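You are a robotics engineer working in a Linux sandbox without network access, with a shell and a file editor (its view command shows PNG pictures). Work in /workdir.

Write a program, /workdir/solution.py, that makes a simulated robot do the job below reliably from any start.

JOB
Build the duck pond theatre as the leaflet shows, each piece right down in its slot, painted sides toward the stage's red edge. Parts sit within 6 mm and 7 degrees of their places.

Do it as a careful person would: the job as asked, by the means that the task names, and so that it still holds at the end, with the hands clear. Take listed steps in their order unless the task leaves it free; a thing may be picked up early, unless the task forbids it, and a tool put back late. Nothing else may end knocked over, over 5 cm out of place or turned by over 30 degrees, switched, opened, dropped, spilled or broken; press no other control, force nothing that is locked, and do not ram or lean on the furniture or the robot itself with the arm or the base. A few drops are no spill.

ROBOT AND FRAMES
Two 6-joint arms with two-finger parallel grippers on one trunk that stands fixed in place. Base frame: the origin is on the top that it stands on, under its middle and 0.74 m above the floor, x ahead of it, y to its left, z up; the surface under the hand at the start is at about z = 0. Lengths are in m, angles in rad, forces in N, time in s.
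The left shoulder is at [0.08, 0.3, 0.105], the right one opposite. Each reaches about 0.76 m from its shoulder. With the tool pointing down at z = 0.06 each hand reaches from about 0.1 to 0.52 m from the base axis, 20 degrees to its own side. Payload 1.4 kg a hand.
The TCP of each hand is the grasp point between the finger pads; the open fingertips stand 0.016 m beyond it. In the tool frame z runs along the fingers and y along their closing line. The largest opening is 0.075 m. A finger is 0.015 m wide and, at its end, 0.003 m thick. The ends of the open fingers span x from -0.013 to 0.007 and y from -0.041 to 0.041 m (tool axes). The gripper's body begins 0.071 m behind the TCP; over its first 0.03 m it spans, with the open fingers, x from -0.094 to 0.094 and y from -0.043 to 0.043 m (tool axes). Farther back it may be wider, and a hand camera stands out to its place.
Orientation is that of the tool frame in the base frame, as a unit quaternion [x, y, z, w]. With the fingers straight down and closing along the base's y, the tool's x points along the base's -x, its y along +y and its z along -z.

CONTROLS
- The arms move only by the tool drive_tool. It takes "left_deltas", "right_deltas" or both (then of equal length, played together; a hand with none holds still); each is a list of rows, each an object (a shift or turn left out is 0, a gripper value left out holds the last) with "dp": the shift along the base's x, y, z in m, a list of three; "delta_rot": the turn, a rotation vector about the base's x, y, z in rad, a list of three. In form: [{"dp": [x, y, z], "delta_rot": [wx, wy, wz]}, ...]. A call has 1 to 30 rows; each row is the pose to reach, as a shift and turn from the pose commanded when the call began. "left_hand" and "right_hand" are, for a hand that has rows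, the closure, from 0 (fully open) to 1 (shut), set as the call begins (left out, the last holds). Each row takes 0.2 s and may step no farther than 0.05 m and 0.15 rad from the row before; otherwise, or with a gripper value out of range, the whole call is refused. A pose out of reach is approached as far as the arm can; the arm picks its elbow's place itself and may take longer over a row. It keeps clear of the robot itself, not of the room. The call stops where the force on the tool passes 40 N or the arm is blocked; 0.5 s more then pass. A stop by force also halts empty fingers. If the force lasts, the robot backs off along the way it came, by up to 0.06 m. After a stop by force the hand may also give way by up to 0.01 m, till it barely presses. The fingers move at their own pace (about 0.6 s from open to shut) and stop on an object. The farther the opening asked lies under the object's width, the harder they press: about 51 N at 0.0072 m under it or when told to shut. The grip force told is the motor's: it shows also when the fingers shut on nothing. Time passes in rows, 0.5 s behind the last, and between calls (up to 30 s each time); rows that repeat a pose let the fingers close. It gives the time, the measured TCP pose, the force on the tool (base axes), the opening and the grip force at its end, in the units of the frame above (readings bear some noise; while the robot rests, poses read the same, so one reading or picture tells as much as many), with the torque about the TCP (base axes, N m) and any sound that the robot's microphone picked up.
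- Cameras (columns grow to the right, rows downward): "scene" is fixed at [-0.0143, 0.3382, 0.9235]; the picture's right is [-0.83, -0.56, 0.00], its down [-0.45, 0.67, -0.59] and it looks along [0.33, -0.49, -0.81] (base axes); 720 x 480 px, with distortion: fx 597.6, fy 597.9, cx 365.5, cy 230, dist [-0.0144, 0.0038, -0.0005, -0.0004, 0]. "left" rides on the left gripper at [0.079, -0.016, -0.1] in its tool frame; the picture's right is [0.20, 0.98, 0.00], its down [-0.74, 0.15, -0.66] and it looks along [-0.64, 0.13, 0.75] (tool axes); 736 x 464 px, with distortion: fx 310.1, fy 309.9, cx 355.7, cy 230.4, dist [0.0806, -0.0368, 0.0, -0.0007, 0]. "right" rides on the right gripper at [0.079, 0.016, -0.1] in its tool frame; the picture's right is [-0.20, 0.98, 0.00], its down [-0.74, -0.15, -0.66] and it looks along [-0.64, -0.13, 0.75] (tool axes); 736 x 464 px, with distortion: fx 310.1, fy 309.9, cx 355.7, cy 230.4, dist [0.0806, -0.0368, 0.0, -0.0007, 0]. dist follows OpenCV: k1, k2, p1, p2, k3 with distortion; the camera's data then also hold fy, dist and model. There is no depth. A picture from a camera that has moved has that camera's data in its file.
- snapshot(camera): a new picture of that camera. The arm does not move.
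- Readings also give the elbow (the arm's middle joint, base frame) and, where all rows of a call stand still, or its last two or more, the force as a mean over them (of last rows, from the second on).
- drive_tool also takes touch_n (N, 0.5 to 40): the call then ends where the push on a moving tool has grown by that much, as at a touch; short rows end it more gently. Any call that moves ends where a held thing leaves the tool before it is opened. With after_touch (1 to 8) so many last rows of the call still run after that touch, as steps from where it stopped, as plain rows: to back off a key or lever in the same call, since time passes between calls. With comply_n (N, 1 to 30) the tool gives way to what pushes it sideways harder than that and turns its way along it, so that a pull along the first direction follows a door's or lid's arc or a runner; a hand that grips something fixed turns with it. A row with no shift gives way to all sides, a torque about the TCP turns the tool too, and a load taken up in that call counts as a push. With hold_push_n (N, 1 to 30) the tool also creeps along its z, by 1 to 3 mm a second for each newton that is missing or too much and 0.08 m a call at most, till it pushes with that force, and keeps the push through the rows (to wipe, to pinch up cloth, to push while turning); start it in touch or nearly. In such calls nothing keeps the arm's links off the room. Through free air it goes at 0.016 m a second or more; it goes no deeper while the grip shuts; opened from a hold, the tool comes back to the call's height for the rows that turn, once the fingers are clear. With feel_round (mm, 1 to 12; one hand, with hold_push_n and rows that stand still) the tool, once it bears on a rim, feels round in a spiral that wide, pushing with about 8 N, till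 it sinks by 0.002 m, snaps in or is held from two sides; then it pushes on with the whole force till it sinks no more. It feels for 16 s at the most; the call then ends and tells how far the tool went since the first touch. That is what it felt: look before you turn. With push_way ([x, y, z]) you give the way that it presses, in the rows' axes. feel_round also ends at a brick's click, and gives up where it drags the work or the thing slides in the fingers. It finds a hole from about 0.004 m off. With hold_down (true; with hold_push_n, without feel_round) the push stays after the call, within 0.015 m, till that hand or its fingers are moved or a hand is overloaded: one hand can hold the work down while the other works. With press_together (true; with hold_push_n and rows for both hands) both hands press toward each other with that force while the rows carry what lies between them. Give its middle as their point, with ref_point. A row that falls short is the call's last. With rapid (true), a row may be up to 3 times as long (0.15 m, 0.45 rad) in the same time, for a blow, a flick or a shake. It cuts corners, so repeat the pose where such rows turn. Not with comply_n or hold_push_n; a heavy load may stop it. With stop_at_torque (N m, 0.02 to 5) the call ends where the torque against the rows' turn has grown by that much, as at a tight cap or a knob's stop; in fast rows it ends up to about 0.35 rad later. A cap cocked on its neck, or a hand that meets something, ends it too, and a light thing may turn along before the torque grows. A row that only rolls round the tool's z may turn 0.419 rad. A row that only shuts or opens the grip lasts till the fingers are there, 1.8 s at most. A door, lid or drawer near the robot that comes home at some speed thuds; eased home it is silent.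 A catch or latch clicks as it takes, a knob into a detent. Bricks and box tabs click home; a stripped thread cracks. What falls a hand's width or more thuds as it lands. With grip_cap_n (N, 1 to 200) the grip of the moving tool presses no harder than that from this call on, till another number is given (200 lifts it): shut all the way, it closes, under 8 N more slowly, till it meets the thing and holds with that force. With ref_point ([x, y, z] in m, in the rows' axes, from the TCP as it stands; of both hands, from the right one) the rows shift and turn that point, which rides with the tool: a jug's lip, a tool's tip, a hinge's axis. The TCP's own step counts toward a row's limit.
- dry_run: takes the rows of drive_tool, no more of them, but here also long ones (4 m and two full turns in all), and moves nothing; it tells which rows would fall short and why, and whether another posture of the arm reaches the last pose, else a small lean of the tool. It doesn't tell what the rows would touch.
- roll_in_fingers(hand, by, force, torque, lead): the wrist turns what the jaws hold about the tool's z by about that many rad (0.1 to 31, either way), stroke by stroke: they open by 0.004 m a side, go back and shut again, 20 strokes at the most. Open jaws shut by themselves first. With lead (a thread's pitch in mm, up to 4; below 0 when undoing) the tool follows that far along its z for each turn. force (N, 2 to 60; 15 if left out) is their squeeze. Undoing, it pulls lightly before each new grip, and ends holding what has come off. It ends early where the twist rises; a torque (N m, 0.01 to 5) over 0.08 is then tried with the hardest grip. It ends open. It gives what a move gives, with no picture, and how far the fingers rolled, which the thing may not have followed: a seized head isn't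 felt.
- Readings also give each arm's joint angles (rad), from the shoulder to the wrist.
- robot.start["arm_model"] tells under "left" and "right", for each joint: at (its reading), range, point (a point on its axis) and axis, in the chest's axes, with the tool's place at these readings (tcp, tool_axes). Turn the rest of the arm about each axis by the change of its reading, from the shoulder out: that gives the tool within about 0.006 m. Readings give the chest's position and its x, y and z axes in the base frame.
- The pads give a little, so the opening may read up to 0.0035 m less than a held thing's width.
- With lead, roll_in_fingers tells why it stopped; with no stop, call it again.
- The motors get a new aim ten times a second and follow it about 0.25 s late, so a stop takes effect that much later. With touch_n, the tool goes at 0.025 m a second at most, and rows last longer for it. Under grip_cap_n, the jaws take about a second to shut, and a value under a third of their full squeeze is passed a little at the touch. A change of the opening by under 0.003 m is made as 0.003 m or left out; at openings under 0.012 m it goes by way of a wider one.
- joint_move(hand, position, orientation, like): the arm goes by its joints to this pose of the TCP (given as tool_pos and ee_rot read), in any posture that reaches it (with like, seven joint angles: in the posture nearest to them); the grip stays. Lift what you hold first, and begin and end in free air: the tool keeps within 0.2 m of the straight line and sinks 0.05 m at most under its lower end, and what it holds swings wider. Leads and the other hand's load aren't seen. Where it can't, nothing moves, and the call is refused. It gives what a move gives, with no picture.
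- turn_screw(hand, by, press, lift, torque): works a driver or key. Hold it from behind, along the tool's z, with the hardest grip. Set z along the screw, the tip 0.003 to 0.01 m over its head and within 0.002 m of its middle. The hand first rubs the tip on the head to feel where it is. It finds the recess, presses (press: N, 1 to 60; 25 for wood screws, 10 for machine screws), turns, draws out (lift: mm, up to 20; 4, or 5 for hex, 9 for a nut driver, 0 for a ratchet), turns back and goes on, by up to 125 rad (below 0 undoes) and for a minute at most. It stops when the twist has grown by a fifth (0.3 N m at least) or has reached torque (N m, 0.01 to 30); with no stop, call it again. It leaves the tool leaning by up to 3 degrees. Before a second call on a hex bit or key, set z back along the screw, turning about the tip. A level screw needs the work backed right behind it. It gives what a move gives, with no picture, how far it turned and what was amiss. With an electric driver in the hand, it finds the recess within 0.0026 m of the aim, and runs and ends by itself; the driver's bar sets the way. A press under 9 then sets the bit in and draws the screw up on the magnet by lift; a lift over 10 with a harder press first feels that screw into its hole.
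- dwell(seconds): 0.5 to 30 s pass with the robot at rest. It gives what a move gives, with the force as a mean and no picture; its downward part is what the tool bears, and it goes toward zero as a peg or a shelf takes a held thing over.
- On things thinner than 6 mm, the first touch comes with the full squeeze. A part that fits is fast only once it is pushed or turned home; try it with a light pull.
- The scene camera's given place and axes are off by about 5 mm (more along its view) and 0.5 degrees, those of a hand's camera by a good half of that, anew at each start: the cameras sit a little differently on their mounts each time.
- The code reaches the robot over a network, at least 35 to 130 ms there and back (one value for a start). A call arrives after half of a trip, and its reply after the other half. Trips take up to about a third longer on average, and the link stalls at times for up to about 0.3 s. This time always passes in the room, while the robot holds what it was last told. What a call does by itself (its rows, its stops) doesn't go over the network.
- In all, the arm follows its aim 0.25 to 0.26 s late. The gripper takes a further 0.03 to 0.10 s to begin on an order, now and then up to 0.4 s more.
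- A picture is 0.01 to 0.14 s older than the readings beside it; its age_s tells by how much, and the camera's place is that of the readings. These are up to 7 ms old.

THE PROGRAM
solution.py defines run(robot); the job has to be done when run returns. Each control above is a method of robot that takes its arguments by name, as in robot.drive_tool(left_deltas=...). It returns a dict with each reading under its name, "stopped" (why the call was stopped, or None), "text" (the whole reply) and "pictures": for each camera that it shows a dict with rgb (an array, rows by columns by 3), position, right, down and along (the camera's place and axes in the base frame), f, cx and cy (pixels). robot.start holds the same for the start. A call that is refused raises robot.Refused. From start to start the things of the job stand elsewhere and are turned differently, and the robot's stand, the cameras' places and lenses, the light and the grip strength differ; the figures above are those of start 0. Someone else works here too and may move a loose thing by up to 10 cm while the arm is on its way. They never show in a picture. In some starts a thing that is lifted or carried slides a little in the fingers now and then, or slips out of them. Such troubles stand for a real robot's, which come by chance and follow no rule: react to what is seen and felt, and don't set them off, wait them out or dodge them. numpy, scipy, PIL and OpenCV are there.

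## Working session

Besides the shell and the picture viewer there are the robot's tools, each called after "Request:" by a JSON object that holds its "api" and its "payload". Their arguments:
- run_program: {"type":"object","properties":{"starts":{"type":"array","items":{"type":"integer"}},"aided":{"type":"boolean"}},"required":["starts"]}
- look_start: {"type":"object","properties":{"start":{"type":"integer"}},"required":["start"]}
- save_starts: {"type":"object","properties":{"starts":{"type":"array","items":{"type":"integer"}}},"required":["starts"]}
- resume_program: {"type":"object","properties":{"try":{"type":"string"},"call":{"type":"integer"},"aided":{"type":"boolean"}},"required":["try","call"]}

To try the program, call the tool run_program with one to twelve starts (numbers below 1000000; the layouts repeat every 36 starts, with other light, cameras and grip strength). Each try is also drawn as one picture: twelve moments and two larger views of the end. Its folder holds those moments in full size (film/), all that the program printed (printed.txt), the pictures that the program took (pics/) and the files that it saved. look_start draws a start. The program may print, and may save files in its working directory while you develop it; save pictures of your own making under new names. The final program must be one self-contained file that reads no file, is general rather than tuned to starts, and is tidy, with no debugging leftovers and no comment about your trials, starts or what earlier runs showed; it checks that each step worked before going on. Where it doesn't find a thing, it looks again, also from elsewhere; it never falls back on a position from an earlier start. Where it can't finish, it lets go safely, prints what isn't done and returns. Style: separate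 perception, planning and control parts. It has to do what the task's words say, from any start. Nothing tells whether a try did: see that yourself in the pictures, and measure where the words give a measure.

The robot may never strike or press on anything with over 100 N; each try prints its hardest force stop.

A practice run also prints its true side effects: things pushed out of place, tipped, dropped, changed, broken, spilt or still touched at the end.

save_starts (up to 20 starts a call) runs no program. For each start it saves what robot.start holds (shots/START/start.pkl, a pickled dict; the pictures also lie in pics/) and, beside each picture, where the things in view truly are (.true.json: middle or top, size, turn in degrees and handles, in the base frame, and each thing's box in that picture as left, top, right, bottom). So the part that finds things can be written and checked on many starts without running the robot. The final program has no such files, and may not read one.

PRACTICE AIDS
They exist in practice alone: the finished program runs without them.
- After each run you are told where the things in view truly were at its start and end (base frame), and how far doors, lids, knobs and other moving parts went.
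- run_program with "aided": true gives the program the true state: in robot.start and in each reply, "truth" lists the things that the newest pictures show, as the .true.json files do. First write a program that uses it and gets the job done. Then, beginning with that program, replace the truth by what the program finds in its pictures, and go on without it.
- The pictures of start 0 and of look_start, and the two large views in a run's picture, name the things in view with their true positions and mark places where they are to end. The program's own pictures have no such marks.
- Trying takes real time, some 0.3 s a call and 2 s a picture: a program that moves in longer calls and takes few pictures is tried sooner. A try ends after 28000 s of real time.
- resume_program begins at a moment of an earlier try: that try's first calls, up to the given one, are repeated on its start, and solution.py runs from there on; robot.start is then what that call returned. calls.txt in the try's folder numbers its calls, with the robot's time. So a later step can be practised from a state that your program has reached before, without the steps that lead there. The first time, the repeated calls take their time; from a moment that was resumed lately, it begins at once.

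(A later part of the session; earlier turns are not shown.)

```bash
cd /workdir; cat src/p1_geometry.py src/p2_kit.py
```

```text
# ======================================================================================
# Geometry
# ======================================================================================


def turn(vector):
    return cv2.Rodrigues(np.asarray(vector, float))[0]


def turn_vector(matrix):
    m = matrix
    sines = np.array([m[2, 1] - m[1, 2], m[0, 2] - m[2, 0], m[1, 0] - m[0, 1]]) / 2
    sine, cosine = np.linalg.norm(sines), (m[0, 0] + m[1, 1] + m[2, 2] - 1) / 2
    if cosine < -0.9:
        return Rotation.from_matrix(m[:3, :3]).as_rotvec()
    return sines * (np.arctan2(sine, cosine) / sine if sine > 1e-12 else 1)


def about(axis, angle):
    """Rotations about one of the three axes, for one angle or an array of them."""
    matrix = np.zeros(np.shape(angle) + (3, 3))
    i, j = (axis + 1) % 3, (axis + 2) % 3
    matrix[..., axis, axis] = 1
    matrix[..., i, i] = matrix[..., j, j] = np.cos(angle)
    matrix[..., j, i] = np.sin(angle)
    matrix[..., i, j] = -matrix[..., j, i]
    return matrix


def pose(position=(0, 0, 0), rotation=np.eye(3)):
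    matrix = np.zeros(np.broadcast_shapes(np.shape(position)[:-1], np.shape(rotation)[:-2]) + (4, 4))
    matrix[..., :3, :3], matrix[..., :3, 3], matrix[..., 3, 3] = rotation, position, 1
    return matrix


def inverse(frame):
    back = np.swapaxes(frame[..., :3, :3], -1, -2)
    return pose(-(back @ frame[..., :3, 3:])[..., 0], back)


def carry(frame, points):
    """The points of a frame (or of each of a stack of frames) in outer axes."""
    shift = frame[..., None, :3, 3] if frame.ndim > 2 else frame[:3, 3]
    return np.asarray(points, float) @ np.swapaxes(frame[..., :3, :3], -1, -2) + shift


def nudged(frame, step):
    """The frame shifted by step[:3] and turned about its own origin by step[3:], in outer axes."""
    return pose(frame[:3, 3] + step[:3], turn(step[3:6]) @ frame[:3, :3])


def shifted(frame, shift):
    return pose(frame[..., :3, 3] + shift, frame[..., :3, :3])


def difference(frame, reference):
    """The step that nudges reference into frame."""
    return np.r_[frame[:3, 3] - reference[:3, 3], turn_vector(frame[:3, :3] @ reference[:3, :3].T)]


def swung(covariance, arm):
    """The covariance of a frame's step, given that of a pivot from which it lies at this offset."""
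    lever = np.eye(6)
    lever[:3, 3:] = np.cross(arm, np.eye(3))
    return lever @ covariance @ lever.T


def spread(*deviations):
    return np.diag(np.square(np.hstack(deviations).astype(float)))


def unit(v):
    return v / np.maximum(np.linalg.norm(v, axis=-1, keepdims=True), 1e-12)


def rectangle(u0, u1, v0, v1):
    return [(u0, v0), (u1, v0), (u1, v1), (u0, v1)]


def ellipse(u, v, width, height=None):
    height = height or width
    angles = np.linspace(0, 2 * np.pi, int(10 * np.sqrt(max(width, height))), endpoint=False)
    return np.c_[u + width * np.cos(angles), v + height * np.sin(angles)]


def star(u, v, outer, inner, tips, first):
    angles = np.radians(first) + np.arange(2 * tips) * np.pi / tips
    return np.tile([outer, inner], tips)[:, None] * np.c_[np.cos(angles), np.sin(angles)] + (u, v)


def merged(outlines, within=rectangle(-150, 150, 0, 150)):
    """The outline of several overlapping ones, cut to a rectangle."""
    fine = 16
    low = np.maximum(np.vstack(outlines).min(0), np.min(within, 0))
    high = np.minimum(np.vstack(outlines).max(0), np.max(within, 0))
    image = np.zeros(np.rint((high - low) * fine).astype(int)[::-1] + 1, np.uint8)
    for outline in outlines:
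        cv2.fillPoly(image, [np.rint((np.array(outline) - low) * fine).astype(np.int32)], 1)
    contour = max(cv2.findContours(image, cv2.RETR_EXTERNAL, cv2.CHAIN_APPROX_SIMPLE)[0], key=cv2.contourArea)
    return cv2.approxPolyDP(contour, 0.1 * fine, True)[:, 0] / fine + low


def sampled(lines, spacing):
    """Points along straight lines, the lines' directions, and two normals for each: those of the facets that meet
    in a line which shows only as a silhouette, or that of the face which a line is painted on."""
    points, directions, facets = [], [], []
    for a, b, *normals in lines:
        count = max(1, int(np.linalg.norm(b - a) / spacing))
        points.append(a + (b - a) * ((np.arange(count) + 0.5) / count)[:, None])
        directions.append(np.tile(unit(b - a), (count, 1)))
        facets.append(np.tile(normals or np.zeros((2, 3)), (count, 1, 1)))
    return np.vstack(points), np.vstack(directions), np.vstack(facets)


def lit(normals, up):
    """The share of a colour that faces show, in light from above."""
    return (SIDE_LIGHT + (1 - SIDE_LIGHT) * (normals @ up))[:, None]


class Wedge:
    """A solid of one colour between two level rectangles, each given as z, x from and to, y from and to (mm)."""

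    def __init__(self, first, second, colour):
        self.corners = np.array([[(x, y, z) for x, y in rectangle(*box)] for z, *box in (first, second)]) * MM
        a, b = self.corners
        normals = unit(np.r_[np.cross(np.roll(a, -1, 0) - a, b - a), [(0, 0, 1), (0, 0, 1)]])
        anchors = np.r_[a, a[:1], b[:1]]
        self.normals = normals * np.sign((normals * (anchors - self.corners.mean((0, 1)))).sum(1))[:, None]
        self.levels = (self.normals * anchors).sum(1)
        self.colour = np.array(colour, float)

    def distance(self, points):
        return (points @ self.normals.T - self.levels).max(-1)

    def cast(self, origin, rays, shrink, up):
        slopes = rays @ self.normals.T
        steps = (self.levels - shrink - self.normals @ origin) / np.where(np.abs(slopes) < 1e-9, 1e-9, slopes)
        entries = np.where(slopes <= -1e-9, steps, 0)
        hit = np.flatnonzero(entries.max(1) < np.where(slopes > -1e-9, steps, np.inf).min(1))
        return hit, entries[hit].max(1), self.colour * lit(self.normals[entries[hit].argmax(1)], up)

    def edges(self, spacing):
        a, b = self.corners
        return sampled([*zip(a, np.roll(a, 1, 0)), *zip(b, np.roll(b, 1, 0)), *zip(a, b)], spacing)


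class Prism:
    """An outline (mm) drawn out along one axis, with paint on one of its two faces.

    Upright prisms have their outline in y and z and their paint toward -x; flat ones have it in x and y
    and their paint on top. The odd colour is that of an upright one's back, or of a flat one's side toward -x.
    A decal is an outline with a colour.
    """
    CELL = 0.25 * MM
    BORDER = 40

    def __init__(self, outline, depth, paint, side, odd=None, decals=(), flat=False):
        self.outline = np.array(outline, float) * MM
        if cv2.contourArea(np.float32(outline), True) < 0:
            self.outline = self.outline[::-1]
        ways = unit(np.roll(self.outline, -1, 0) - self.outline)
        self.normals = np.c_[ways[:, 1], -ways[:, 0], np.zeros(len(ways))]
        self.axes = [0, 1, 2] if flat else [1, 2, 0]
        self.low = np.r_[self.outline.min(0), depth[0] * MM]
        self.high = np.r_[self.outline.max(0), depth[1] * MM]
        self.flat = flat
        self.is_box = len(outline) == 4
        self.decals = [np.array(shape, float) * MM for shape, _ in decals]
        self.colours = np.array([side, side if odd is None else odd, paint] + [c for _, c in decals], float)
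        self.cell = max(self.CELL, (self.high - self.low)[:2].max() / 1100)
        self.corner = self.low[:2] - self.BORDER * self.cell
        size = np.ceil((self.high[:2] - self.corner) / self.cell).astype(int) + self.BORDER
        inside = self._filled(np.zeros(size[::-1], np.uint8), self.outline, 1)
        self.field = self.cell * (cv2.distanceTransform(1 - inside, cv2.DIST_L2, 5)
                                  - cv2.distanceTransform(inside, cv2.DIST_L2, 5) + inside)
        self.painting = np.full(size[::-1], 2, np.uint8)
        for index, shape in enumerate(self.decals):
            self._filled(self.painting, shape, 3 + index)

    def _filled(self, image, shape, value):
        return cv2.fillPoly(image, [np.round((shape - self.corner) / self.cell * 16).astype(np.int32)], value, shift=4)

    def _cells(self, points):
        cells = np.rint((points[..., :2] - self.corner) / self.cell).astype(int)
        return np.clip(cells[..., 1], 0, self.field.shape[0] - 1), np.clip(cells[..., 0], 0, self.field.shape[1] - 1)

    def _outer(self, local):
        points = np.empty_like(local)
        points[..., self.axes] = local
        return points

    def distance(self, points):
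        local = points[..., self.axes]
        beyond = np.maximum(self.low - local, local - self.high)
        across = np.hypot(np.maximum(beyond[..., 0], 0), np.maximum(beyond[..., 1], 0))
        across = np.where(across > 0, across, beyond[..., :2].max(-1))
        if not self.is_box:
            across = np.maximum(across, self.field[self._cells(local)])
        along = beyond[..., 2]
        return np.hypot(np.maximum(across, 0), np.maximum(along, 0)) + np.minimum(np.maximum(across, along), 0)

    def cast(self, origin, rays, shrink, up):
        """Which rays hit, how far out, and the colour there."""
        origin, rays = origin[self.axes], rays[:, self.axes]
        rays = np.where(np.abs(rays) < 1e-9, 1e-9, rays)
        first, second = (self.low + shrink - origin) / rays, (self.high - shrink - origin) / rays
        entries = np.minimum(first, second)
        hit = np.flatnonzero(np.maximum(entries.max(1), 0) < np.maximum(first, second).min(1))
        if len(hit) == 0:
            return hit, np.zeros(0), np.zeros((0, 3))
        rays, enter, leave = rays[hit], entries[hit, 2], np.maximum(first, second)[hit, 2]
        face = (enter > 0) & (self.field[self._cells(origin + enter[:, None] * rays)] <= -shrink)
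        face &= entries[hit].argmax(1) == 2
        corners = self.outline - shrink * unit(self.normals + np.roll(self.normals, 1, 0))[:, :2] - origin[:2]
        sides = rays[:, :2] @ (corners[:, ::-1] * (1, -1)).T
        slopes = rays @ self.normals.T
        steps = (corners * self.normals[:, :2]).sum(1) / np.minimum(slopes, -1e-9)
        crossing = (sides * np.roll(sides, -1, 1) <= 0) & (slopes < 0) & (steps > 0)
        steps = np.where(crossing & (steps >= enter[:, None] - 1e-4) & (steps <= leave[:, None]), steps, np.inf)
        near = np.where(face, enter, steps.min(1))
        kept = np.isfinite(near)
        face, rays, near, facet = face[kept], rays[kept], near[kept], steps[kept].argmin(1)
        painted = face & ((rays[:, 2] < 0) == self.flat)
        odd = self.normals[facet, 0] < -0.5 if self.flat else face
        colours = self.colours[np.where(painted, self.painting[self._cells(origin + near[:, None] * rays)], odd.astype(int))]
        light = lit(np.where(face[:, None], -np.sign(rays) * (0, 0, 1), self.normals[facet]), up[self.axes])
        return hit[kept], near, colours * (1 if self.flat else light / np.where(face[:, None], SIDE_LIGHT, 1))

    def edges(self, spacing):
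        """Points on the edges and the decals' borders."""
        painted = (self.high[2],) if self.flat else (self.low[2], (0, 0, -1), (0, 0, 0))
        loops = [(self.outline, self.low[2]), (self.outline, self.high[2])] + [(decal, *painted) for decal in self.decals]
        lines = [(np.r_[a, w], np.r_[b, w], *normals) for loop, w, *normals in loops for a, b in zip(loop, np.roll(loop, -1, 0))]
        across = [(np.r_[corner, self.low[2]], np.r_[corner, self.high[2]]) + ((a, b) if a @ b > 0.8 else ())
                  for corner, a, b in zip(self.outline, self.normals, np.roll(self.normals, 1, 0))]
        parts = zip(sampled(lines, spacing), sampled(across, spacing if self.flat else spacing / 2))
        return [self._outer(np.vstack(part)) for part in parts]


class Shape:
    """A rigid thing made of prisms and wedges. Its handle is the prism by whose faces it is pinched."""
    SPACING = 1.5 * MM

    def __init__(self, solids, handle=None):
        self.solids, self.handle = solids, handle or solids[0]
        edges = [solid.edges(self.SPACING) for solid in solids]
        self.points, self.directions, self.facets = map(np.vstack, zip(*edges))
        self.boxes = [(points.min(0), points.max(0)) for points, _, _ in edges]
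        self.rank = (np.arange(len(self.points)) * 0.6180339887) % 1
        self.low, self.high = self.points.min(0), self.points.max(0)

    def some(self, count):
        """So many points on its edges."""
        return self.points[self.rank < count / len(self.rank)]

    def distance(self, points):
        return np.min([solid.distance(points) for solid in self.solids], axis=0)


class Body:
    """A shape at a pose in the board's frame."""

    def __init__(self, shape, frame):
        self.shape, self.pose = shape, frame
# ======================================================================================
# The kit. All in mm. The board's frame: origin on the table under the stage's middle, x toward the back.
# A piece's frame: origin where its shoulder meets the middle of its tab, painted face toward -x.
# ======================================================================================

TABLE, WALL, DARK = (225, 195, 135), (205, 192, 175), (70, 70, 66)
MAT, WOOD, WOOD_SIDE = (85, 128, 115), (232, 208, 150), (135, 118, 80)
WHITE, HOLE, CARD_EDGE, CARD_BACK = (235, 235, 225), (70, 62, 48), (205, 208, 195), (136, 140, 131)
GRASS, POND, BANK, RED, YELLOW = (170, 225, 110), (155, 215, 250), (220, 160, 100), (175, 50, 45), (215, 170, 30)
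BROWN, ORANGE = (110, 72, 42), (228, 112, 38)
TABLE_REACH = np.array([450, 650])
MAT_TOP, RACK_TOP, STAGE_TOP, TAB_DEPTH = 9, 24, 29, 13
SLOT_WIDTH, PILLAR_HEIGHT, NOTCH_DEPTH, HOOK_LENGTH = 4.4, 128, 8, 15.5
SLOT_PLAY = 0.06  # rad that a card can lean either way in its slot
LEAFLET_LEAN = np.radians(30)


def tab(length, root=0, end=-TAB_DEPTH):
    half, knee = length / 2, end + 3 * np.sign(root - end)
    full, tip = (-2, 2, -half, half), (-0.7, 0.7, 1.3 - half, half - 1.3)
    return [Wedge((root, *full), (knee, *full), CARD_EDGE), Wedge((knee, *full), (end, *tip), CARD_EDGE)]


def card(outline, paint, decals, tab_length):
    return Shape([Prism(outline, (-2, 2), paint, CARD_EDGE, CARD_BACK, decals)] + tab(tab_length))


def sky_shape():
    outline = [(105, 0), (105, 140), (-42, 140), (-42, 132), (-62, 132), (-62, 140), (-105, 140), (-105, 0)]
    cloud = merged([ellipse(0, 20, 22, 7.5), ellipse(6, 26, 10, 8), ellipse(-8, 25, 8.5, 6)]) - (0, 20)
    return card(outline, (150, 205, 235), [(cloud + (57, 112), WHITE), (cloud + (1, 96), WHITE)], 100)


def hill_shape():
    light, dark, frame = ellipse(49.5, 0, 89.5, 76), ellipse(-50, 0, 94, 58), rectangle(-103, 103, 0, 90)
    dots = [(ellipse(y, z, 2), WHITE) for y, z in ((48, 62), (30, 58), (12, 50), (2, 38), (-14, 42), (-32, 47))]
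    return card(merged([light, dark], frame), (120, 185, 80), [(merged([dark], frame), (85, 155, 65))] + dots, 76)


def tree_shape(crown_colour, dot_colour):
    trunk = [(17.4, 0), (7, 13), (6, 62), (-6, 62), (-7, 13), (-17.4, 0)]
    crown = [ellipse(14.5, 70, 17.2), ellipse(-14.5, 70, 17.2), ellipse(0, 88, 21.8)]
    dots = [(ellipse(y, z, 2.7), dot_colour) for y, z in ((9, 98), (-8, 96), (6, 84), (18, 70), (-2, 68), (-17, 73))]
    return card(merged([trunk] + crown), BROWN, [(merged(crown), crown_colour)] + dots, 28)


def wave_shape(crests, height, paint, tab_length):
    top = np.c_[11.0 * np.arange(-crests + 1, crests), height - 5 * (np.arange(2 * crests - 1) % 2)]
    foam = np.r_[top - (0, 4.8), top[::-1] - (0, 7.0)]
    return card(np.r_[top, [(top[-1, 0], 0), (top[0, 0], 0)]], paint, [(foam, (190, 210, 215))], tab_length)


def duck_shape(scale, tab_length):
    head, beak = ellipse(13.5, 41.9, 14.2), ellipse(29, 40.5, 9.2, 3.9)
    outline = merged([ellipse(-0.9, 14.3, 27.7, 18.5), head, beak, [(-18.7, 27), (-34, 37), (-27.7, 13), (-18.7, 13)]])
    decals = [(merged([beak], rectangle(27.2, 45, 0, 60)), ORANGE), (ellipse(-5.2, 16, 14.7, 8.2), (180, 125, 20)),
              (ellipse(16.6, 45.3, 5.1), WHITE), (ellipse(17.9, 45, 2.6), DARK)]
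    return card(outline * scale, YELLOW, [(shape * scale, colour) for shape, colour in decals], tab_length)


def reed_shape():
    heads = [ellipse(10, 35, 4.1, 9), ellipse(-10, 35, 4.1, 9), ellipse(0, 49, 4.1, 9)]
    stalks = [[(12.8, 0), (14.6, 25.8), (-14.6, 25.8), (-12.8, 0)], rectangle(-3.2, 3.2, 20, 44), rectangle(8, 12, 20, 30),
              rectangle(-12, -8, 20, 30)]
    return card(merged(stalks + heads), (62, 130, 58), [(head, BROWN) for head in heads], 13)


def sun_shape():
    """Its origin is where its hook rests on an edge. It is pinched by its face and its hook."""
    disc = Prism(star(0, 0, 21, 17.2, 12, 15), (-5.4, -2.4), ORANGE, CARD_EDGE, CARD_BACK, [(ellipse(0, 0, 14.6), (240, 200, 25))])
    hook = [Wedge((0, -2.4, 5.4, -9, 9), (12, -2.4, 5.4, -9, 9), CARD_EDGE),
            Wedge((0, 2.4, 5.4, -9, 9), (-12.5, 2.4, 5.4, -9, 9), CARD_EDGE),
            Wedge((-12.5, 2.4, 5.4, -9, 9), (-HOOK_LENGTH, 3.4, 4.4, -9, 9), CARD_EDGE)]
    return Shape([disc] + hook, Prism(rectangle(-9, 9, -12.5, 12), (-5.4, 5.4), ORANGE, CARD_EDGE))


def pillar_shape():
    bands = [(rectangle(-18, 18, 0, 5), YELLOW), (rectangle(-18, 18, 44, 50), YELLOW)]
    shaft = Prism(rectangle(-18, 18, 0, PILLAR_HEIGHT), (-5, 5), RED, CARD_EDGE, CARD_BACK, bands)
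    return Shape([shaft] + tab(22) + tab(22, PILLAR_HEIGHT, PILLAR_HEIGHT + 10))


def arch_shape():
    """Its origin is the middle of its underside."""
    y = np.linspace(-128, 128, 25)
    outline = np.r_[np.c_[y, 39.3 - 13 * (y / 128) ** 2], [(128, 0), (-128, 0)]]
    stars = [(star(y, 18.7, r, 0.45 * r, 5, 90), YELLOW) for y, r in ((0, 11), (45, 9), (-45, 9), (90, 7), (-90, 7))]
    return Shape([Prism(outline, (-6.5, 6.5), RED, CARD_EDGE, CARD_BACK, [(rectangle(-128, 128, 0, 4), YELLOW)] + stars)])


class Part:
    """A part of the kit: its place in the racks, its seat in the theatre, and half the span of its tabs.

    Its gate is the height over the seat at which it may first catch, and it passes there best at an offset in x.
    It goes in leaning forward by so many rad, and so many more for each mm of height, to spare the wrist or a neighbour.
    """

    def __init__(self, name, shape, rack, seat, span, gate=TAB_DEPTH, offset=0, rests_on=(), lean=(0, 0)):
        self.name, self.shape, self.rests_on, self.lean = name, shape, rests_on, lean
        self.rack, self.seat = pose(np.r_[rack, RACK_TOP][:3] * MM), pose(np.r_[seat, STAGE_TOP][:3] * MM)
        self.span, self.gate, self.offset = span * MM, gate * MM, offset * MM
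        self.hangs, self.stands = len(rests_on) == 1, len(rests_on) == 2
        self.carrier = rests_on[0] if self.hangs else "stage"

    def way_in(self, height, offset=0.0):
        """Its pose at this height on the way in, in the frame of its seat."""
        lean = self.lean[0] + self.lean[1] * np.clip(height / MM - NOTCH_DEPTH, 0, 22)
        return pose((offset, 0, 0), about(1, -lean)) @ pose((0, 0, height))


def kit_list():
    """In the leaflet's order."""
    duckling, reed, pillar = duck_shape(0.583, 18), reed_shape(), pillar_shape()
    return [
        Part("sky", sky_shape(), (182, 267), (82, 0), 50, lean=(0.05, 0)),
        Part("sun", sun_shape(), (-81, 267, 59), (82, -52, STAGE_TOP + 132), 9, 23, -1.8, ["sky"], (0.05, 0.005)),
        Part("hill", hill_shape(), (182, -267), (54, 0), 38, lean=(0.05, 0)),
        Part("apple tree", tree_shape((50, 125, 58), (190, 55, 45)), (112, 322), (26, 66), 14),
        Part("cherry tree", tree_shape((215, 150, 175), WHITE), (112, 212), (26, -66), 14),
        Part("long wave", wave_shape(9, 30, (45, 88, 145), 58), (112, -267), (-2, 0), 29, lean=(0.05, 0)),
        Part("mother duck", duck_shape(1, 30), (42, 318.7), (-30, 42), 15),
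        Part("first duckling", duckling, (42, 204.4), (-30, -16), 9),
        Part("second duckling", duckling, (42, -205.6), (-30, -60), 9),
        Part("left reed", reed, (42, -275), (-58, 76), 6.5),
        Part("right reed", reed, (42, -340), (-58, -76), 6.5),
        Part("short wave", wave_shape(6, 17, (48, 130, 130), 44), (-23, 267), (-58, 0), 22),
        Part("left pillar", pillar, (-23, -222), (-84, 108), 11),
        Part("right pillar", pillar, (-23, -312), (-84, -108), 11),
        Part("arch", arch_shape(), (162, 0, MAT_TOP), (-84, 0, STAGE_TOP + PILLAR_HEIGHT), 108, 10, 0, ["left pillar", "right pillar"]),
    ]


def stage_shape(kit):
    slots = [(*part.seat[:2, 3] / MM, 2 * part.span / MM + 1) for part in kit if not part.rests_on]
    decals = [(rectangle(12, 98, -130, 130), GRASS), (rectangle(-98, -70, -130, 130), BANK)]
    for rim, colour in ((1.4, WHITE), (0, HOLE)):
        half = SLOT_WIDTH / 2 + rim
        decals += [(rectangle(x - half, x + half, y - size / 2 - rim, y + size / 2 + rim), colour) for x, y, size in slots]
    return Shape([Prism(rectangle(-98.5, 98, -130, 130), (MAT_TOP, STAGE_TOP), POND, (110, 95, 65), (140, 48, 42), decals, True)])


def board_shape():
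    """The mat, the racks and the sun's holder."""
    blocks = [rectangle(x - 11, x + 11, y - 95, y + 95) for x in (182, 112, 42, -23) for y in (267, -267)]
    blocks.append(rectangle(-96, -66, 237, 297))
    holder = Wedge((RACK_TOP, -83, -79, 251, 283), (59, -83, -79, 251, 283), CARD_EDGE)
    return Shape([Prism(rectangle(-113, 207, -380, 380), (0, MAT_TOP), MAT, (170, 145, 100), flat=True), holder]
                 + [Prism(block, (MAT_TOP, RACK_TOP), WOOD, WOOD_SIDE, flat=True) for block in blocks])


def leaflet_shape():
    """With the boldest patches of its print. Its origin is where the plane of its face meets the table."""
    green, blue, red = (85, 130, 55), (75, 120, 150), (110, 50, 50)
    patches = [(rectangle(-196.7, -105.7, 55.3, 85.7), green), (rectangle(-196.7, -105.7, 26, 55.3), blue),
               ([(176.3, 244.7), (105, 231.3), (113.7, 219), (186.3, 231.3)], green),
               ([(186.3, 231.3), (113.7, 219), (123.7, 207.3), (196, 219)], blue),
               ([(196, 219), (123.7, 207.3), (124.3, 199.7), (196.7, 213.3)], red),
               ([(64.3, 251.7), (25, 244.3), (25.7, 220.3), (63.7, 227.3)], blue),
               ([(-0.7, 226), (-74, 212.7), (-74, 188.7), (-0.7, 188.7)], (135, 165, 180)),
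               ([(-7, 75.7), (-33.3, 75), (-56.7, 70.7), (-76.7, 62.7), (-76.3, 17.7), (-6, 29.7)], red)]
    return Shape([Prism(rectangle(-210, 210, 6, 306), (0, 10), (200, 205, 200), WHITE, decals=patches)])


def room_shape(leaflet_reach):
    """What the arms keep away from besides the kit: the table, the walls, the shelves and, as long as the leaflet
    is not found, all the room that it may take."""
    blocks = [((-900, 900, -1200, 1200), (-100, 0)), ((440, 700, -1200, 1200), (0, 1000)),
              ((-900, 700, -900, -635), (0, 1000)), ((130, 700, 580, 1500), (0, 1000))]
    leaflet = Wedge((0, 220, 500, -330, 310), (280, 370, 500, -330, 310), WALL)
    return Shape([Wedge((low, *box), (high, *box), WALL) for box, (low, high) in blocks] + [leaflet] * leaflet_reach)


def trunk_shape():
    """The robot's mast, its head and its shoulders, in its base frame."""
    blocks = [((-65, 65, -65, 65), (0, 800)), ((-50, 250, -70, 70), (580, 780))]
    blocks += [((5, 115, y - 55, y + 55), (0, 150)) for y in (300, -300)]
    return Shape([Wedge((low, *box), (high, *box), DARK) for box, (low, high) in blocks])
```

```bash
cd /workdir; cat src/p5_belief.py src/p8_control.py; cat dev/rig.py dev/sol_full.py
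```

```text
# ======================================================================================
# Perception: what is known of the arms' errors and of where things are
# ======================================================================================


def read_joints(reply, hand):
    """The joint angles are told coarsely, so they are refined by the tool's pose. The third of seven is not a joint."""
    chain, q = CHAINS[hand], np.delete(reply[hand + "_joint angles"], 2)
    tool = pose(reply[hand + "_tool_pos"], Rotation.from_quat(reply[hand + "_ee_rot"]).as_matrix())
    rates, noise = chain.rates(q), spread([0.17] * 3, [1] * 3)
    return q + rates.T @ np.linalg.solve(rates @ rates.T + noise, difference(tool, chain.tool(q)))


class Belief:
    """A Kalman filter over named blocks of six numbers: joint errors, or small steps from an anchoring pose."""
    DRIFT = np.array([0.0012, 0.0009, 0.0012, 0.002, 0.002, 0.003])

    def __init__(self):
        self.blocks, self.anchors, self.carriers = {}, {}, {}
        self.state, self.covariance = np.zeros(0), np.zeros((0, 0))
        self.readings, self.ways, self.gaps = {}, {hand: np.zeros(6) for hand in HANDS}, {}
        for hand, chain in CHAINS.items():
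            self.reset((hand, "foot"), spread([0.004] * 3, [0.015] * 3), pose(chain.foot))
            self.reset((hand, "mount"), spread([0.0025] * 3, [0.0045] * 3), chain.mount)
            self.reset((hand, "zero"), spread(0.008, 0.01, 0.01, 0.03, 0.04, 0.04))
            self.reset((hand, "flex"), spread(0, 0.0004, 0.0005, 0.003, 0.005, 0), values=(0, 0.0008, 0.0012, 0.007, 0.013, 0))
            self.reset((hand, "play"), spread(0.001, 0, 0, 0.0015, 0.0015, 0.001), values=(0.002, 0, 0, 0.001, 0.001, 0))
            self.reset((hand, "drift"), spread(self.DRIFT))

    def reset(self, name, covariance, anchor=None, carrier=None, values=0):
        if name not in self.blocks:
            self.blocks[name] = slice(len(self.state), len(self.state) + 6)
            self.state, self.covariance = np.pad(self.state, (0, 6)), np.pad(self.covariance, (0, 6))
        block = self.blocks[name]
        self.covariance[block] = self.covariance[:, block] = 0
        self.state[block], self.covariance[block, block] = values, covariance
        self.anchors[name], self.carriers[name] = anchor, carrier

    def loosen(self, name, covariance):
        self.covariance[self.blocks[name], self.blocks[name]] += covariance

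    def renew(self, name, covariance):
        """Keeps a thing's pose, but with this doubt in place of what was learnt."""
        self.reset(name, covariance, self[name], self.carriers[name])

    def doubt(self, name):
        return self.covariance[self.blocks[name], self.blocks[name]]

    def __getitem__(self, name):
        values = self.state[self.blocks[name]]
        return values if self.anchors[name] is None else nudged(self.anchors[name], values)

    def note(self, reply):
        for hand in HANDS:
            self.read(hand, read_joints(reply, hand), reply[hand + "_finger_gap"])

    def read(self, hand, joints, gap):
        """Takes in new readings; the part of the joints' errors that follows no rule fades as the arm moves."""
        moved = joints - self.readings.get(hand, joints)
        self.readings[hand], self.gaps[hand] = joints, gap
        self.ways[hand] = np.clip(self.ways[hand] + moved / 0.002, -1, 1)
        kept = np.exp(-np.linalg.norm(moved) / 0.6)
        block = self.blocks[hand, "drift"]
        self.state[block] *= kept
        self.covariance[block] *= kept
        self.covariance[:, block] *= kept
        self.loosen((hand, "drift"), spread(self.DRIFT) * (1 - kept ** 2))

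    def shake(self, hand, ways, shaken):
        """Joints that have swung to and fro are anywhere in their play."""
        self.ways[hand] = ways
        self.loosen((hand, "drift"), spread(0.0008 * shaken))

    def joint_errors(self, hand, joints, ways):
        """True joint angles less those read, for joints that last moved the given ways."""
        load = CHAINS[hand].load(joints)
        slack = np.where(np.isin(np.arange(6), (0, 5)), -ways, np.tanh(load / 0.05))
        return self[hand, "zero"] + self[hand, "drift"] + self[hand, "flex"] * load + self[hand, "play"] * slack

    def joints(self, hand):
        return self.readings[hand] + self.joint_errors(hand, self.readings[hand], self.ways[hand])

    def stand(self, hand):
        """The frame that an arm's chain is given in, in the board's frame."""
        return inverse(self["board"]) @ self[hand, "foot"] @ pose(-CHAINS[hand].foot)

    def tool(self, hand):
        return self.stand(hand) @ CHAINS[hand].tool(self.joints(hand))

    def frame(self, carrier):
        """The frame that a piece's pose is kept in: that of a hand, of another thing or, with no carrier, of the board."""
        return self.tool(carrier) if carrier in HANDS else self.where(carrier) if carrier else np.eye(4)

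    def lineage(self, name):
        """The name, that of its carrier, that of the carrier's carrier, and so on."""
        return [name] + self.lineage(self.carriers.get(name)) if name else []

    def where(self, name):
        """The pose of a camera, the stage or a piece in the board's frame."""
        if name in HANDS:
            return self.tool(name) @ self[name, "mount"]
        if name == "scene":
            return inverse(self["board"]) @ self[name]
        return self.frame(self.carriers[name]) @ self[name]

    def _rates(self, function, *names):
        """How a pose that depends on the board and on these hands and things changes with the state."""
        blocks = [block for key, block in self.blocks.items() if key == "board" or key in names or key[0] in names]
        here, rates = function(), np.zeros((6, len(self.state)))
        for index in np.r_[tuple(blocks)]:
            if self.covariance[index, index] > 0:
                self.state[index] += 1e-6
                rates[:, index] = difference(function(), here) / 1e-6
                self.state[index] -= 1e-6
        return rates

    def rates(self, names):
        return np.vstack([self._rates(lambda: self.where(name), *self.lineage(name)) for name in names])

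    def absorb(self, rates, prior, steps, posterior):
        """Takes in a fit that began with the prior covariance and ended at these steps with the posterior one."""
        gain = self.covariance @ rates.T @ np.linalg.pinv(prior, rcond=1e-13, hermitian=True)
        self.state += gain @ steps
        self.covariance -= gain @ (prior - posterior) @ gain.T
        self.covariance = (self.covariance + self.covariance.T) / 2

    def hand_over(self, name, carrier):
        """From now on the piece moves with this carrier."""
        def relative():
            return inverse(self.frame(carrier)) @ self.where(name)

        block, change = self.blocks[name], np.eye(len(self.state))
        change[block] = self._rates(relative, *self.lineage(name), *self.lineage(carrier))
        self.anchors[name], self.carriers[name], self.state[block] = relative(), carrier, 0
        self.covariance = change @ self.covariance @ change.T

    def lay_flat(self, name, point, normal):
        """A piece that hangs free in a hand has this plane of it midway between the pads, whatever was thought before."""
        grip, block = self[name], self.blocks[name]
        across, spot = grip[:3, :3] @ normal, carry(inverse(grip), PINCH)
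        axes = turn(np.cross(across, (0, np.sign(across[1]), 0))) @ grip[:3, :3]
        spot -= (spot - point) @ normal * normal
        self.anchors[name], self.state[block] = pose(PINCH - axes @ spot, axes), 0
        bound = np.r_[block][[1, 3, 5]]
        self.covariance[bound] = self.covariance[:, bound] = 0
        self.let_slip(name, spread(0.0002, 0.0002, 0.0002, 0.006, 0.004, 0.006))

    def slip(self, name, covariance):
        """The covariance of a held piece's step, given that about the pinch in the tool's axes."""
        return swung(covariance, self[name][:3, 3] - PINCH)

    def let_slip(self, name, covariance):
        self.loosen(name, self.slip(name, covariance))
# ======================================================================================
# Control
# ======================================================================================


class Trouble(Exception):
    """A step did not work."""


def damped_step(rates, wanted, chosen):
    """The step of the chosen joints that comes nearest to the wanted change."""
    rates = rates * chosen
    return np.linalg.solve(rates.T @ rates + 1e-4 * np.eye(6), rates.T @ wanted)


class Arm:
    """Drives one arm. A moving joint trails its command by a lead that grows with its load. A resting joint sticks
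    till the command is half as far ahead again, so small steps are made by swings that fade out round the aim."""
    LEAD = np.array([0.0045, 0.003, 0.013, 0.008, 0.008, 0.0085])
    LEAD_PER_LOAD = np.array([0, 0.0018, 0, 0.008, 0.018, 0])
    BIAS = np.array([0, -0.002, -0.002, -0.0023, -0.0007, 0])
    SWINGS = np.repeat([1.9, -1.7, 1.5, -1.3, 1.1, -0.9], 2)
    SHOULDER = np.eye(6)[1]

    def __init__(self, robot, hand, belief):
        self.robot, self.hand, self.belief, self.chain = robot, hand, belief, CHAINS[hand]
        belief.note(robot.start)
        self.command, self.adrift, self.way_back = self.reading, True, []
        self.extra = {way: np.zeros(6) for way in (1, 0, -1)}

    @property
    def reading(self):
        return self.belief.readings[self.hand]

    @property
    def gap(self):
        return self.belief.gaps[self.hand]

    @property
    def tool(self):
        return self.belief.tool(self.hand)

    def _friction(self, q):
        return self.LEAD + self.LEAD_PER_LOAD * np.abs(self.chain.load(q))

    def _lead(self, q, ways):
        return self.BIAS + ways * self._friction(q) + np.abs(ways) * np.where(ways > 0, self.extra[1], self.extra[-1])

    def _learn(self, ways):
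        """Corrects the leads of the joints that have just moved freely these ways."""
        surprise = self.command - self.reading - self._lead(self.reading, ways)
        for way in (1, -1):
            self.extra[way] += 0.4 * np.where(ways == way, np.clip(surprise, -0.006, 0.006), 0)

    def anchor(self):
        """Makes the present pose the commanded one, which the robot does not tell. Near the other arm it may refuse."""
        q = np.clip(self.reading, self.chain.LOW + 0.01, self.chain.HIGH - 0.01)
        tool = self.chain.tool(q)
        with contextlib.suppress(self.robot.Refused):
            self.belief.note(self.robot.joint_move(hand=self.hand, position=tool[:3, 3].tolist(), like=np.insert(q, 2, 0).tolist(),
                                                   orientation=Rotation.from_matrix(tool[:3, :3]).as_quat().tolist()))
            self.command, self.adrift = q, False

    def send(self, commands, **options):
        """Plays commanded joint angles, one set a row; a step that is too long for a row takes several."""
        rows = [self.command]
        for q in np.clip(commands, self.chain.LOW + 0.004, self.chain.HIGH - 0.004):
            step = difference(self.chain.tool(q), self.chain.tool(rows[-1]))
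            count = int(max(np.linalg.norm(step[:3]) / 0.044, np.linalg.norm(step[3:]) / 0.135)) + 1
            rows += list(np.linspace(rows[-1], q, count + 1)[1:])
        for first in range(1, len(rows), 30):
            part, origin = rows[first:first + 30], self.chain.tool(self.command)
            steps = [difference(tool, origin) for tool in self.chain.tool(part)]
            deltas = [{"dp": step[:3].tolist(), "delta_rot": step[3:].tolist()} for step in steps]
            reply = self.robot.drive_tool(**{self.hand + "_deltas": deltas}, **options)
            self.belief.note(reply)
            if reply["stopped"] or "out of reach" in reply["text"]:
                self.command, self.adrift = self.reading, True
                self.way_back = rows[np.linalg.norm(np.array(rows) - self.reading, axis=1).argmin()::-1]
                raise Trouble("the %s arm stopped: %s" % (self.hand, reply["stopped"] or "out of reach"))
            self.command = part[-1]

    def back_off(self):
        """After a stop, goes back a little along the way it came."""
        rows, self.way_back = self.way_back, []
        here = self.chain.tool(self.reading)[:3, 3]
        rows = list(itertools.takewhile(lambda q: np.linalg.norm(self.chain.tool(q)[:3, 3] - here) < 0.05, rows))
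        if rows:
            self.send(rows)

    def grip(self, gap, rows=4, force=200):
        self.send([self.command] * rows, grip_cap_n=force, **{self.hand + "_hand": float(np.clip(1 - gap / WIDEST_GAP, 0, 1))})

    def travel(self, space, path):
        """Follows a path of true joint angles, slowly where there is little room."""
        self.extra = {way: 0.6 * extra for way, extra in self.extra.items()}
        rows = []
        for a, b in zip(path, path[1:]):
            q = np.linspace(a, b, 60)
            tools = self.chain.tool(q)
            shift = np.linalg.norm(np.diff(tools[:, :3, 3], axis=0), axis=1)
            swing = np.linalg.norm(np.diff(tools[:, :3, :3], axis=0), axis=(1, 2)) / np.sqrt(2)
            pace = np.clip(0.9 * minimum_filter1d(space.clearance(q), 9)[1:], 0.007, 0.032)
            times = np.r_[0, np.cumsum(np.maximum(shift, 0.26 * swing) / pace)]
            marks = np.interp(np.linspace(0, times[-1], int(times[-1]) + 2)[1:], times, np.linspace(0, 1, 60))
            q, ways = a + (b - a) * np.r_[marks, 1, 1][:, None], np.sign(b - a)
            rows += list(q - self.belief.joint_errors(self.hand, q, ways) + self._lead(q, ways))
        self.send(rows + rows[-1:])
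        self.belief.ways[self.hand] = ways

    def glide(self, tool, pace=0.006):
        """Moves the tool in a straight line to a pose in the board's frame. Tells the ways of the joints that slid."""
        start, before = self.tool, self.reading
        step = difference(tool, start)
        count = int(max(np.linalg.norm(step[:3]), 0.2 * np.linalg.norm(step[3:])) / pace) + 1
        line = np.array([nudged(start, step * part) for part in np.linspace(0, 1, count + 1)])
        path = self.chain.solve(inverse(self.belief.stand(self.hand)) @ line)
        if np.isnan(path).any():
            raise Trouble("the %s arm does not reach" % self.hand)
        ways, rows = self.belief.ways[self.hand].copy(), []
        moving = np.abs(path - path[0]).max(0) > 0.15 * self._friction(before)
        for last, q in zip(path, path[1:]):
            ways = np.where(moving & (np.abs(q - last) > 1e-4), np.sign(q - last), ways)
            aim = q - self.belief.joint_errors(self.hand, q - (path[0] - before), ways)
            rows.append(np.where(moving, aim + self._lead(aim, np.sign(ways)), before + self.BIAS))
        self.send([rows[0] - 0.8 * moving * (path[1] - path[0])] + rows + rows[-1:] * 2)
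        return np.where(moving & (ways * (self.reading - before) > 0.004), np.sign(ways), 0)

    def rates(self, point):
        """How a frame that rides with the tool shifts and turns with each joint, in the board's frame."""
        q, stand = self.belief.joints(self.hand), self.belief.stand(self.hand)
        moved = stand @ self.chain.tool(q + 1e-5 * np.eye(6)) @ point
        return np.array([difference(frame, self.tool @ point) for frame in moved]).T / 1e-5

    def trim(self, aim, weights, point=np.eye(4)):
        """One correction of a frame that rides with the tool: a glide if it is far from the aim, else a small step
        by as few joints as serve."""
        miss = difference(self.tool @ point, aim)
        if np.linalg.norm(weights @ miss) > 0.006:
            self._learn(self.glide(aim @ inverse(point)))
            SAY("settle", difference(self.tool @ point, aim), "glide")
            return
        rates, friction, wanted = self.rates(point), self._friction(self.reading), -weights @ miss
        weighted = weights @ rates
        scatter = np.square(0.16 * friction * np.linalg.norm(weighted, axis=0)) + (0.005 * friction) ** 2
        steps = [damped_step(weighted, wanted, np.array(chosen)) for chosen in itertools.product((0, 1), repeat=6)][1:]
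        step = min(steps, key=lambda s: np.square(weighted @ s - wanted).sum() + scatter[s != 0].sum() + 3e-4 * s @ s)
        swing = (step != 0) * friction * np.where(np.abs(rates[2]) > 0.1, np.sign(rates[2]), np.sign(step))
        ways = np.where(step == 0, self.belief.ways[self.hand], 0)
        middle = self.belief.joints(self.hand) + step - self.belief.joint_errors(self.hand, self.reading, ways)
        self.send(middle + self.BIAS + (step != 0) * self.extra[0] + np.r_[self.SWINGS, 0][:, None] * swing)
        self.extra[0] += 0.4 * (step != 0) * np.clip(middle - self.reading, -0.005, 0.005)
        self.belief.shake(self.hand, ways, step != 0)
        SAY("settle", difference(self.tool @ point, aim), "%.2f>%.2f" % (np.linalg.norm(wanted) / MM, np.linalg.norm(weights @ difference(self.tool @ point, aim)) / MM), step / MM)

    def settle(self, aim, weights, tolerance, tries):
        for _ in range(tries):
            if np.linalg.norm(weights @ difference(self.tool, aim)) > tolerance:
                self.trim(aim, weights)

    def plunge(self, angle):
        """Lowers the tool by the shoulder alone, so that it keeps to one arc however the joint slips."""
        rest, lead = self.reading + self.BIAS, self._friction(self.reading)
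        self.send(rest + self.SHOULDER * (lead + angle * np.array([0, 0.4, 0.7, 1, 1])[:, None]))
"""dev harness: logs calls, draws fits"""
import lib
from lib import *
import traceback
class Spy:
    def __init__(s,robot): s.r=robot; s.Refused=robot.Refused; s.start=robot.start; s.n=0; s.log=[]; s.last=robot.start; s.b=None; s.t=0; s.pics={}
    def __getattr__(s,name):
        def call(**kw):
            t=time.time(); r=getattr(s.r,name)(**kw); s.n+=1; s.t+=time.time()-t
            if name!='snapshot':
                s.last=r
                if r.get('stopped') or 'out of reach' in r['text']: both('!!',s.n,name,r.get('stopped'),[l for l in r['text'].split('\n') if ':' not in l[:24]])
            else:
                s.pics[kw['camera']]=(s.n,r['pictures'][kw['camera']]); os.makedirs('fits',exist_ok=True); cv2.imwrite('fits/%04d.png'%s.n,r['pictures'][kw['camera']]['rgb'][...,::-1],[16,1])
            s.log.append((name,kw,{k:v for k,v in r.items() if k not in('pictures','text')})); return r
        return call
S=dict(spy=None,views=[],quiet=False)
def log(*a,flush=True):
    with open('full.txt','a') as f: print(*a,file=f)
def both(*a,**k):
    log(*a); print(*a,**k)
lib.print=both
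def SAY(tag,*a):
    log('  [%d] %s'%(S['spy'].n,tag),*[np.array2string(x*1000,precision=1) if isinstance(x,np.ndarray) and x.shape==(6,) and i==0 else np.array2string(x,precision=1) if isinstance(x,np.ndarray) else x for i,x in enumerate(a)],flush=True)
def REPORT(fit,attempt):
    spy=S['spy']; v=fit.views[0]; b=spy.b; n=spy.pics[v.camera][0]
    sup=[fit.support(t) for t in fit.targets]; d=(fit.root@fit.state).reshape(-1,6)*1000
    txt='%d %s %s'%(n,v.camera,' '.join('%s:%d/%.2f'%(getattr(t,'name','b')[:5],*x) for t,x in zip(fit.targets,sup)))
    if getattr(fit,'jolted',None): txt+=' J:'+fit.jolted.name[:5]
    log('    look',txt,' '.join(np.array2string(x,precision=1).replace('  ',' ') for x in d))
    os.makedirs('fits',exist_ok=True)
    if not os.path.exists('fits/%04d.jpg'%n): cv2.imwrite('fits/%04d.jpg'%n,draw(v,fit.sets,2,flip=v.camera!='scene',text=txt,hid=True)[...,::-1],[1,75])
    be=b.belief; pic=spy.pics[v.camera][1]
    S['views'].append(dict(n=n,merit=getattr(fit,'merit',0),camera=v.camera,pose=v.pose.copy(),sup=sup,readings=dict(be.readings),gaps=dict(be.gaps),ways={k:x.copy() for k,x in be.ways.items()},
        commands={h:a.command for h,a in b.arms.items()},pieces={k:p.pose.copy() for k,p in b.world.pieces.items()},stage=b.world.stage.pose.copy(),carriers=dict(be.carriers),targets=[getattr(t,'name',None) for t in fit.targets],
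        tools={h:be.tool(h) for h in HANDS} if 'board' in be.blocks else None,pic={k:x for k,x in pic.items() if k!='rgb'}))
lib.SAY=SAY; lib.REPORT=REPORT
def rigged(job):
    def run(robot):
        spy=S['spy']=Spy(robot); t=time.time()
        try:
            spy.b=b=Builder(spy); job(b,spy)
        except Exception: traceback.print_exc(file=sys.stdout)
        finally:
            print('calls',spy.n,'real %.0f'%(time.time()-t),'in calls %.0f'%spy.t,'cpu %.0f'%time.process_time(),'MB',__import__('resource').getrusage(0).ru_maxrss//1024)
            pickle.dump(dict(log=spy.log,views=S['views']),open('log.pkl','wb'))
    return run
def folder(run,st='*'): return sorted(glob.glob('/workdir/runs/%03d_start%s'%(run,st)))[0]
class Pic(dict):
    def __missing__(s,k):
        if k!='rgb': raise KeyError(k)
        return cv2.imread(s.path)[...,::-1]
def load(run,st='*'):
    f=folder(run,st); d=pickle.load(open(f+'/log.pkl','rb'))
    for v in d['views']:
        if 'rgb' in v['pic']: v['pic']['rgb']=cv2.imdecode(v['pic']['rgb'],1)
        else: v['pic']=Pic(v['pic']); v['pic'].path=f+'/fits/%04d.png'%v['n']
    return d
def checkpoint(b,tag):
    os.makedirs('state',exist_ok=True)
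    pickle.dump(dict(belief=b.belief.__dict__,lost={p.name:p.lost for p in b.world.things},arms={h:(a.command,a.extra,a.adrift,a.way_back) for h,a in b.arms.items()}),open('state/%04d.pkl'%S['spy'].n,'wb'))
    log('== [%d] %s t=%.0f cpu=%.0f'%(S['spy'].n,tag,S['spy'].last['time_s'],time.process_time()),flush=True)
    pickle.dump(dict(log=S['spy'].log,views=S['views']),open('log.pkl','wb'))
def restore(b,run,st,n):
    d=pickle.load(open(folder(run,st)+'/state/%04d.pkl'%n,'rb')); b.belief.__dict__.update(d['belief'])
    for p in b.world.things: p.lost=d['lost'][p.name]
    for h,a in b.arms.items(): a.command,a.extra,a.adrift,a.way_back=d['arms'][h]
    b.world.update()
def STEP(b,p):
    S['width']=thickness(p); checkpoint(b,p.name)
    if S['spy'].n>S.get('limit',900): raise SystemError('call limit')
lib.STEP=STEP
import sys; sys.path.insert(0,'/workdir/dev')
from rig import *
def job(b,spy):
    if b.attempt(b.prepare,tries=3): b.build()
    checkpoint(b,'end'); b.attempt(b.finish,tries=3); print('UNFINISHED',[p.name for p in b.world.unfinished()])
run=rigged(job)
```

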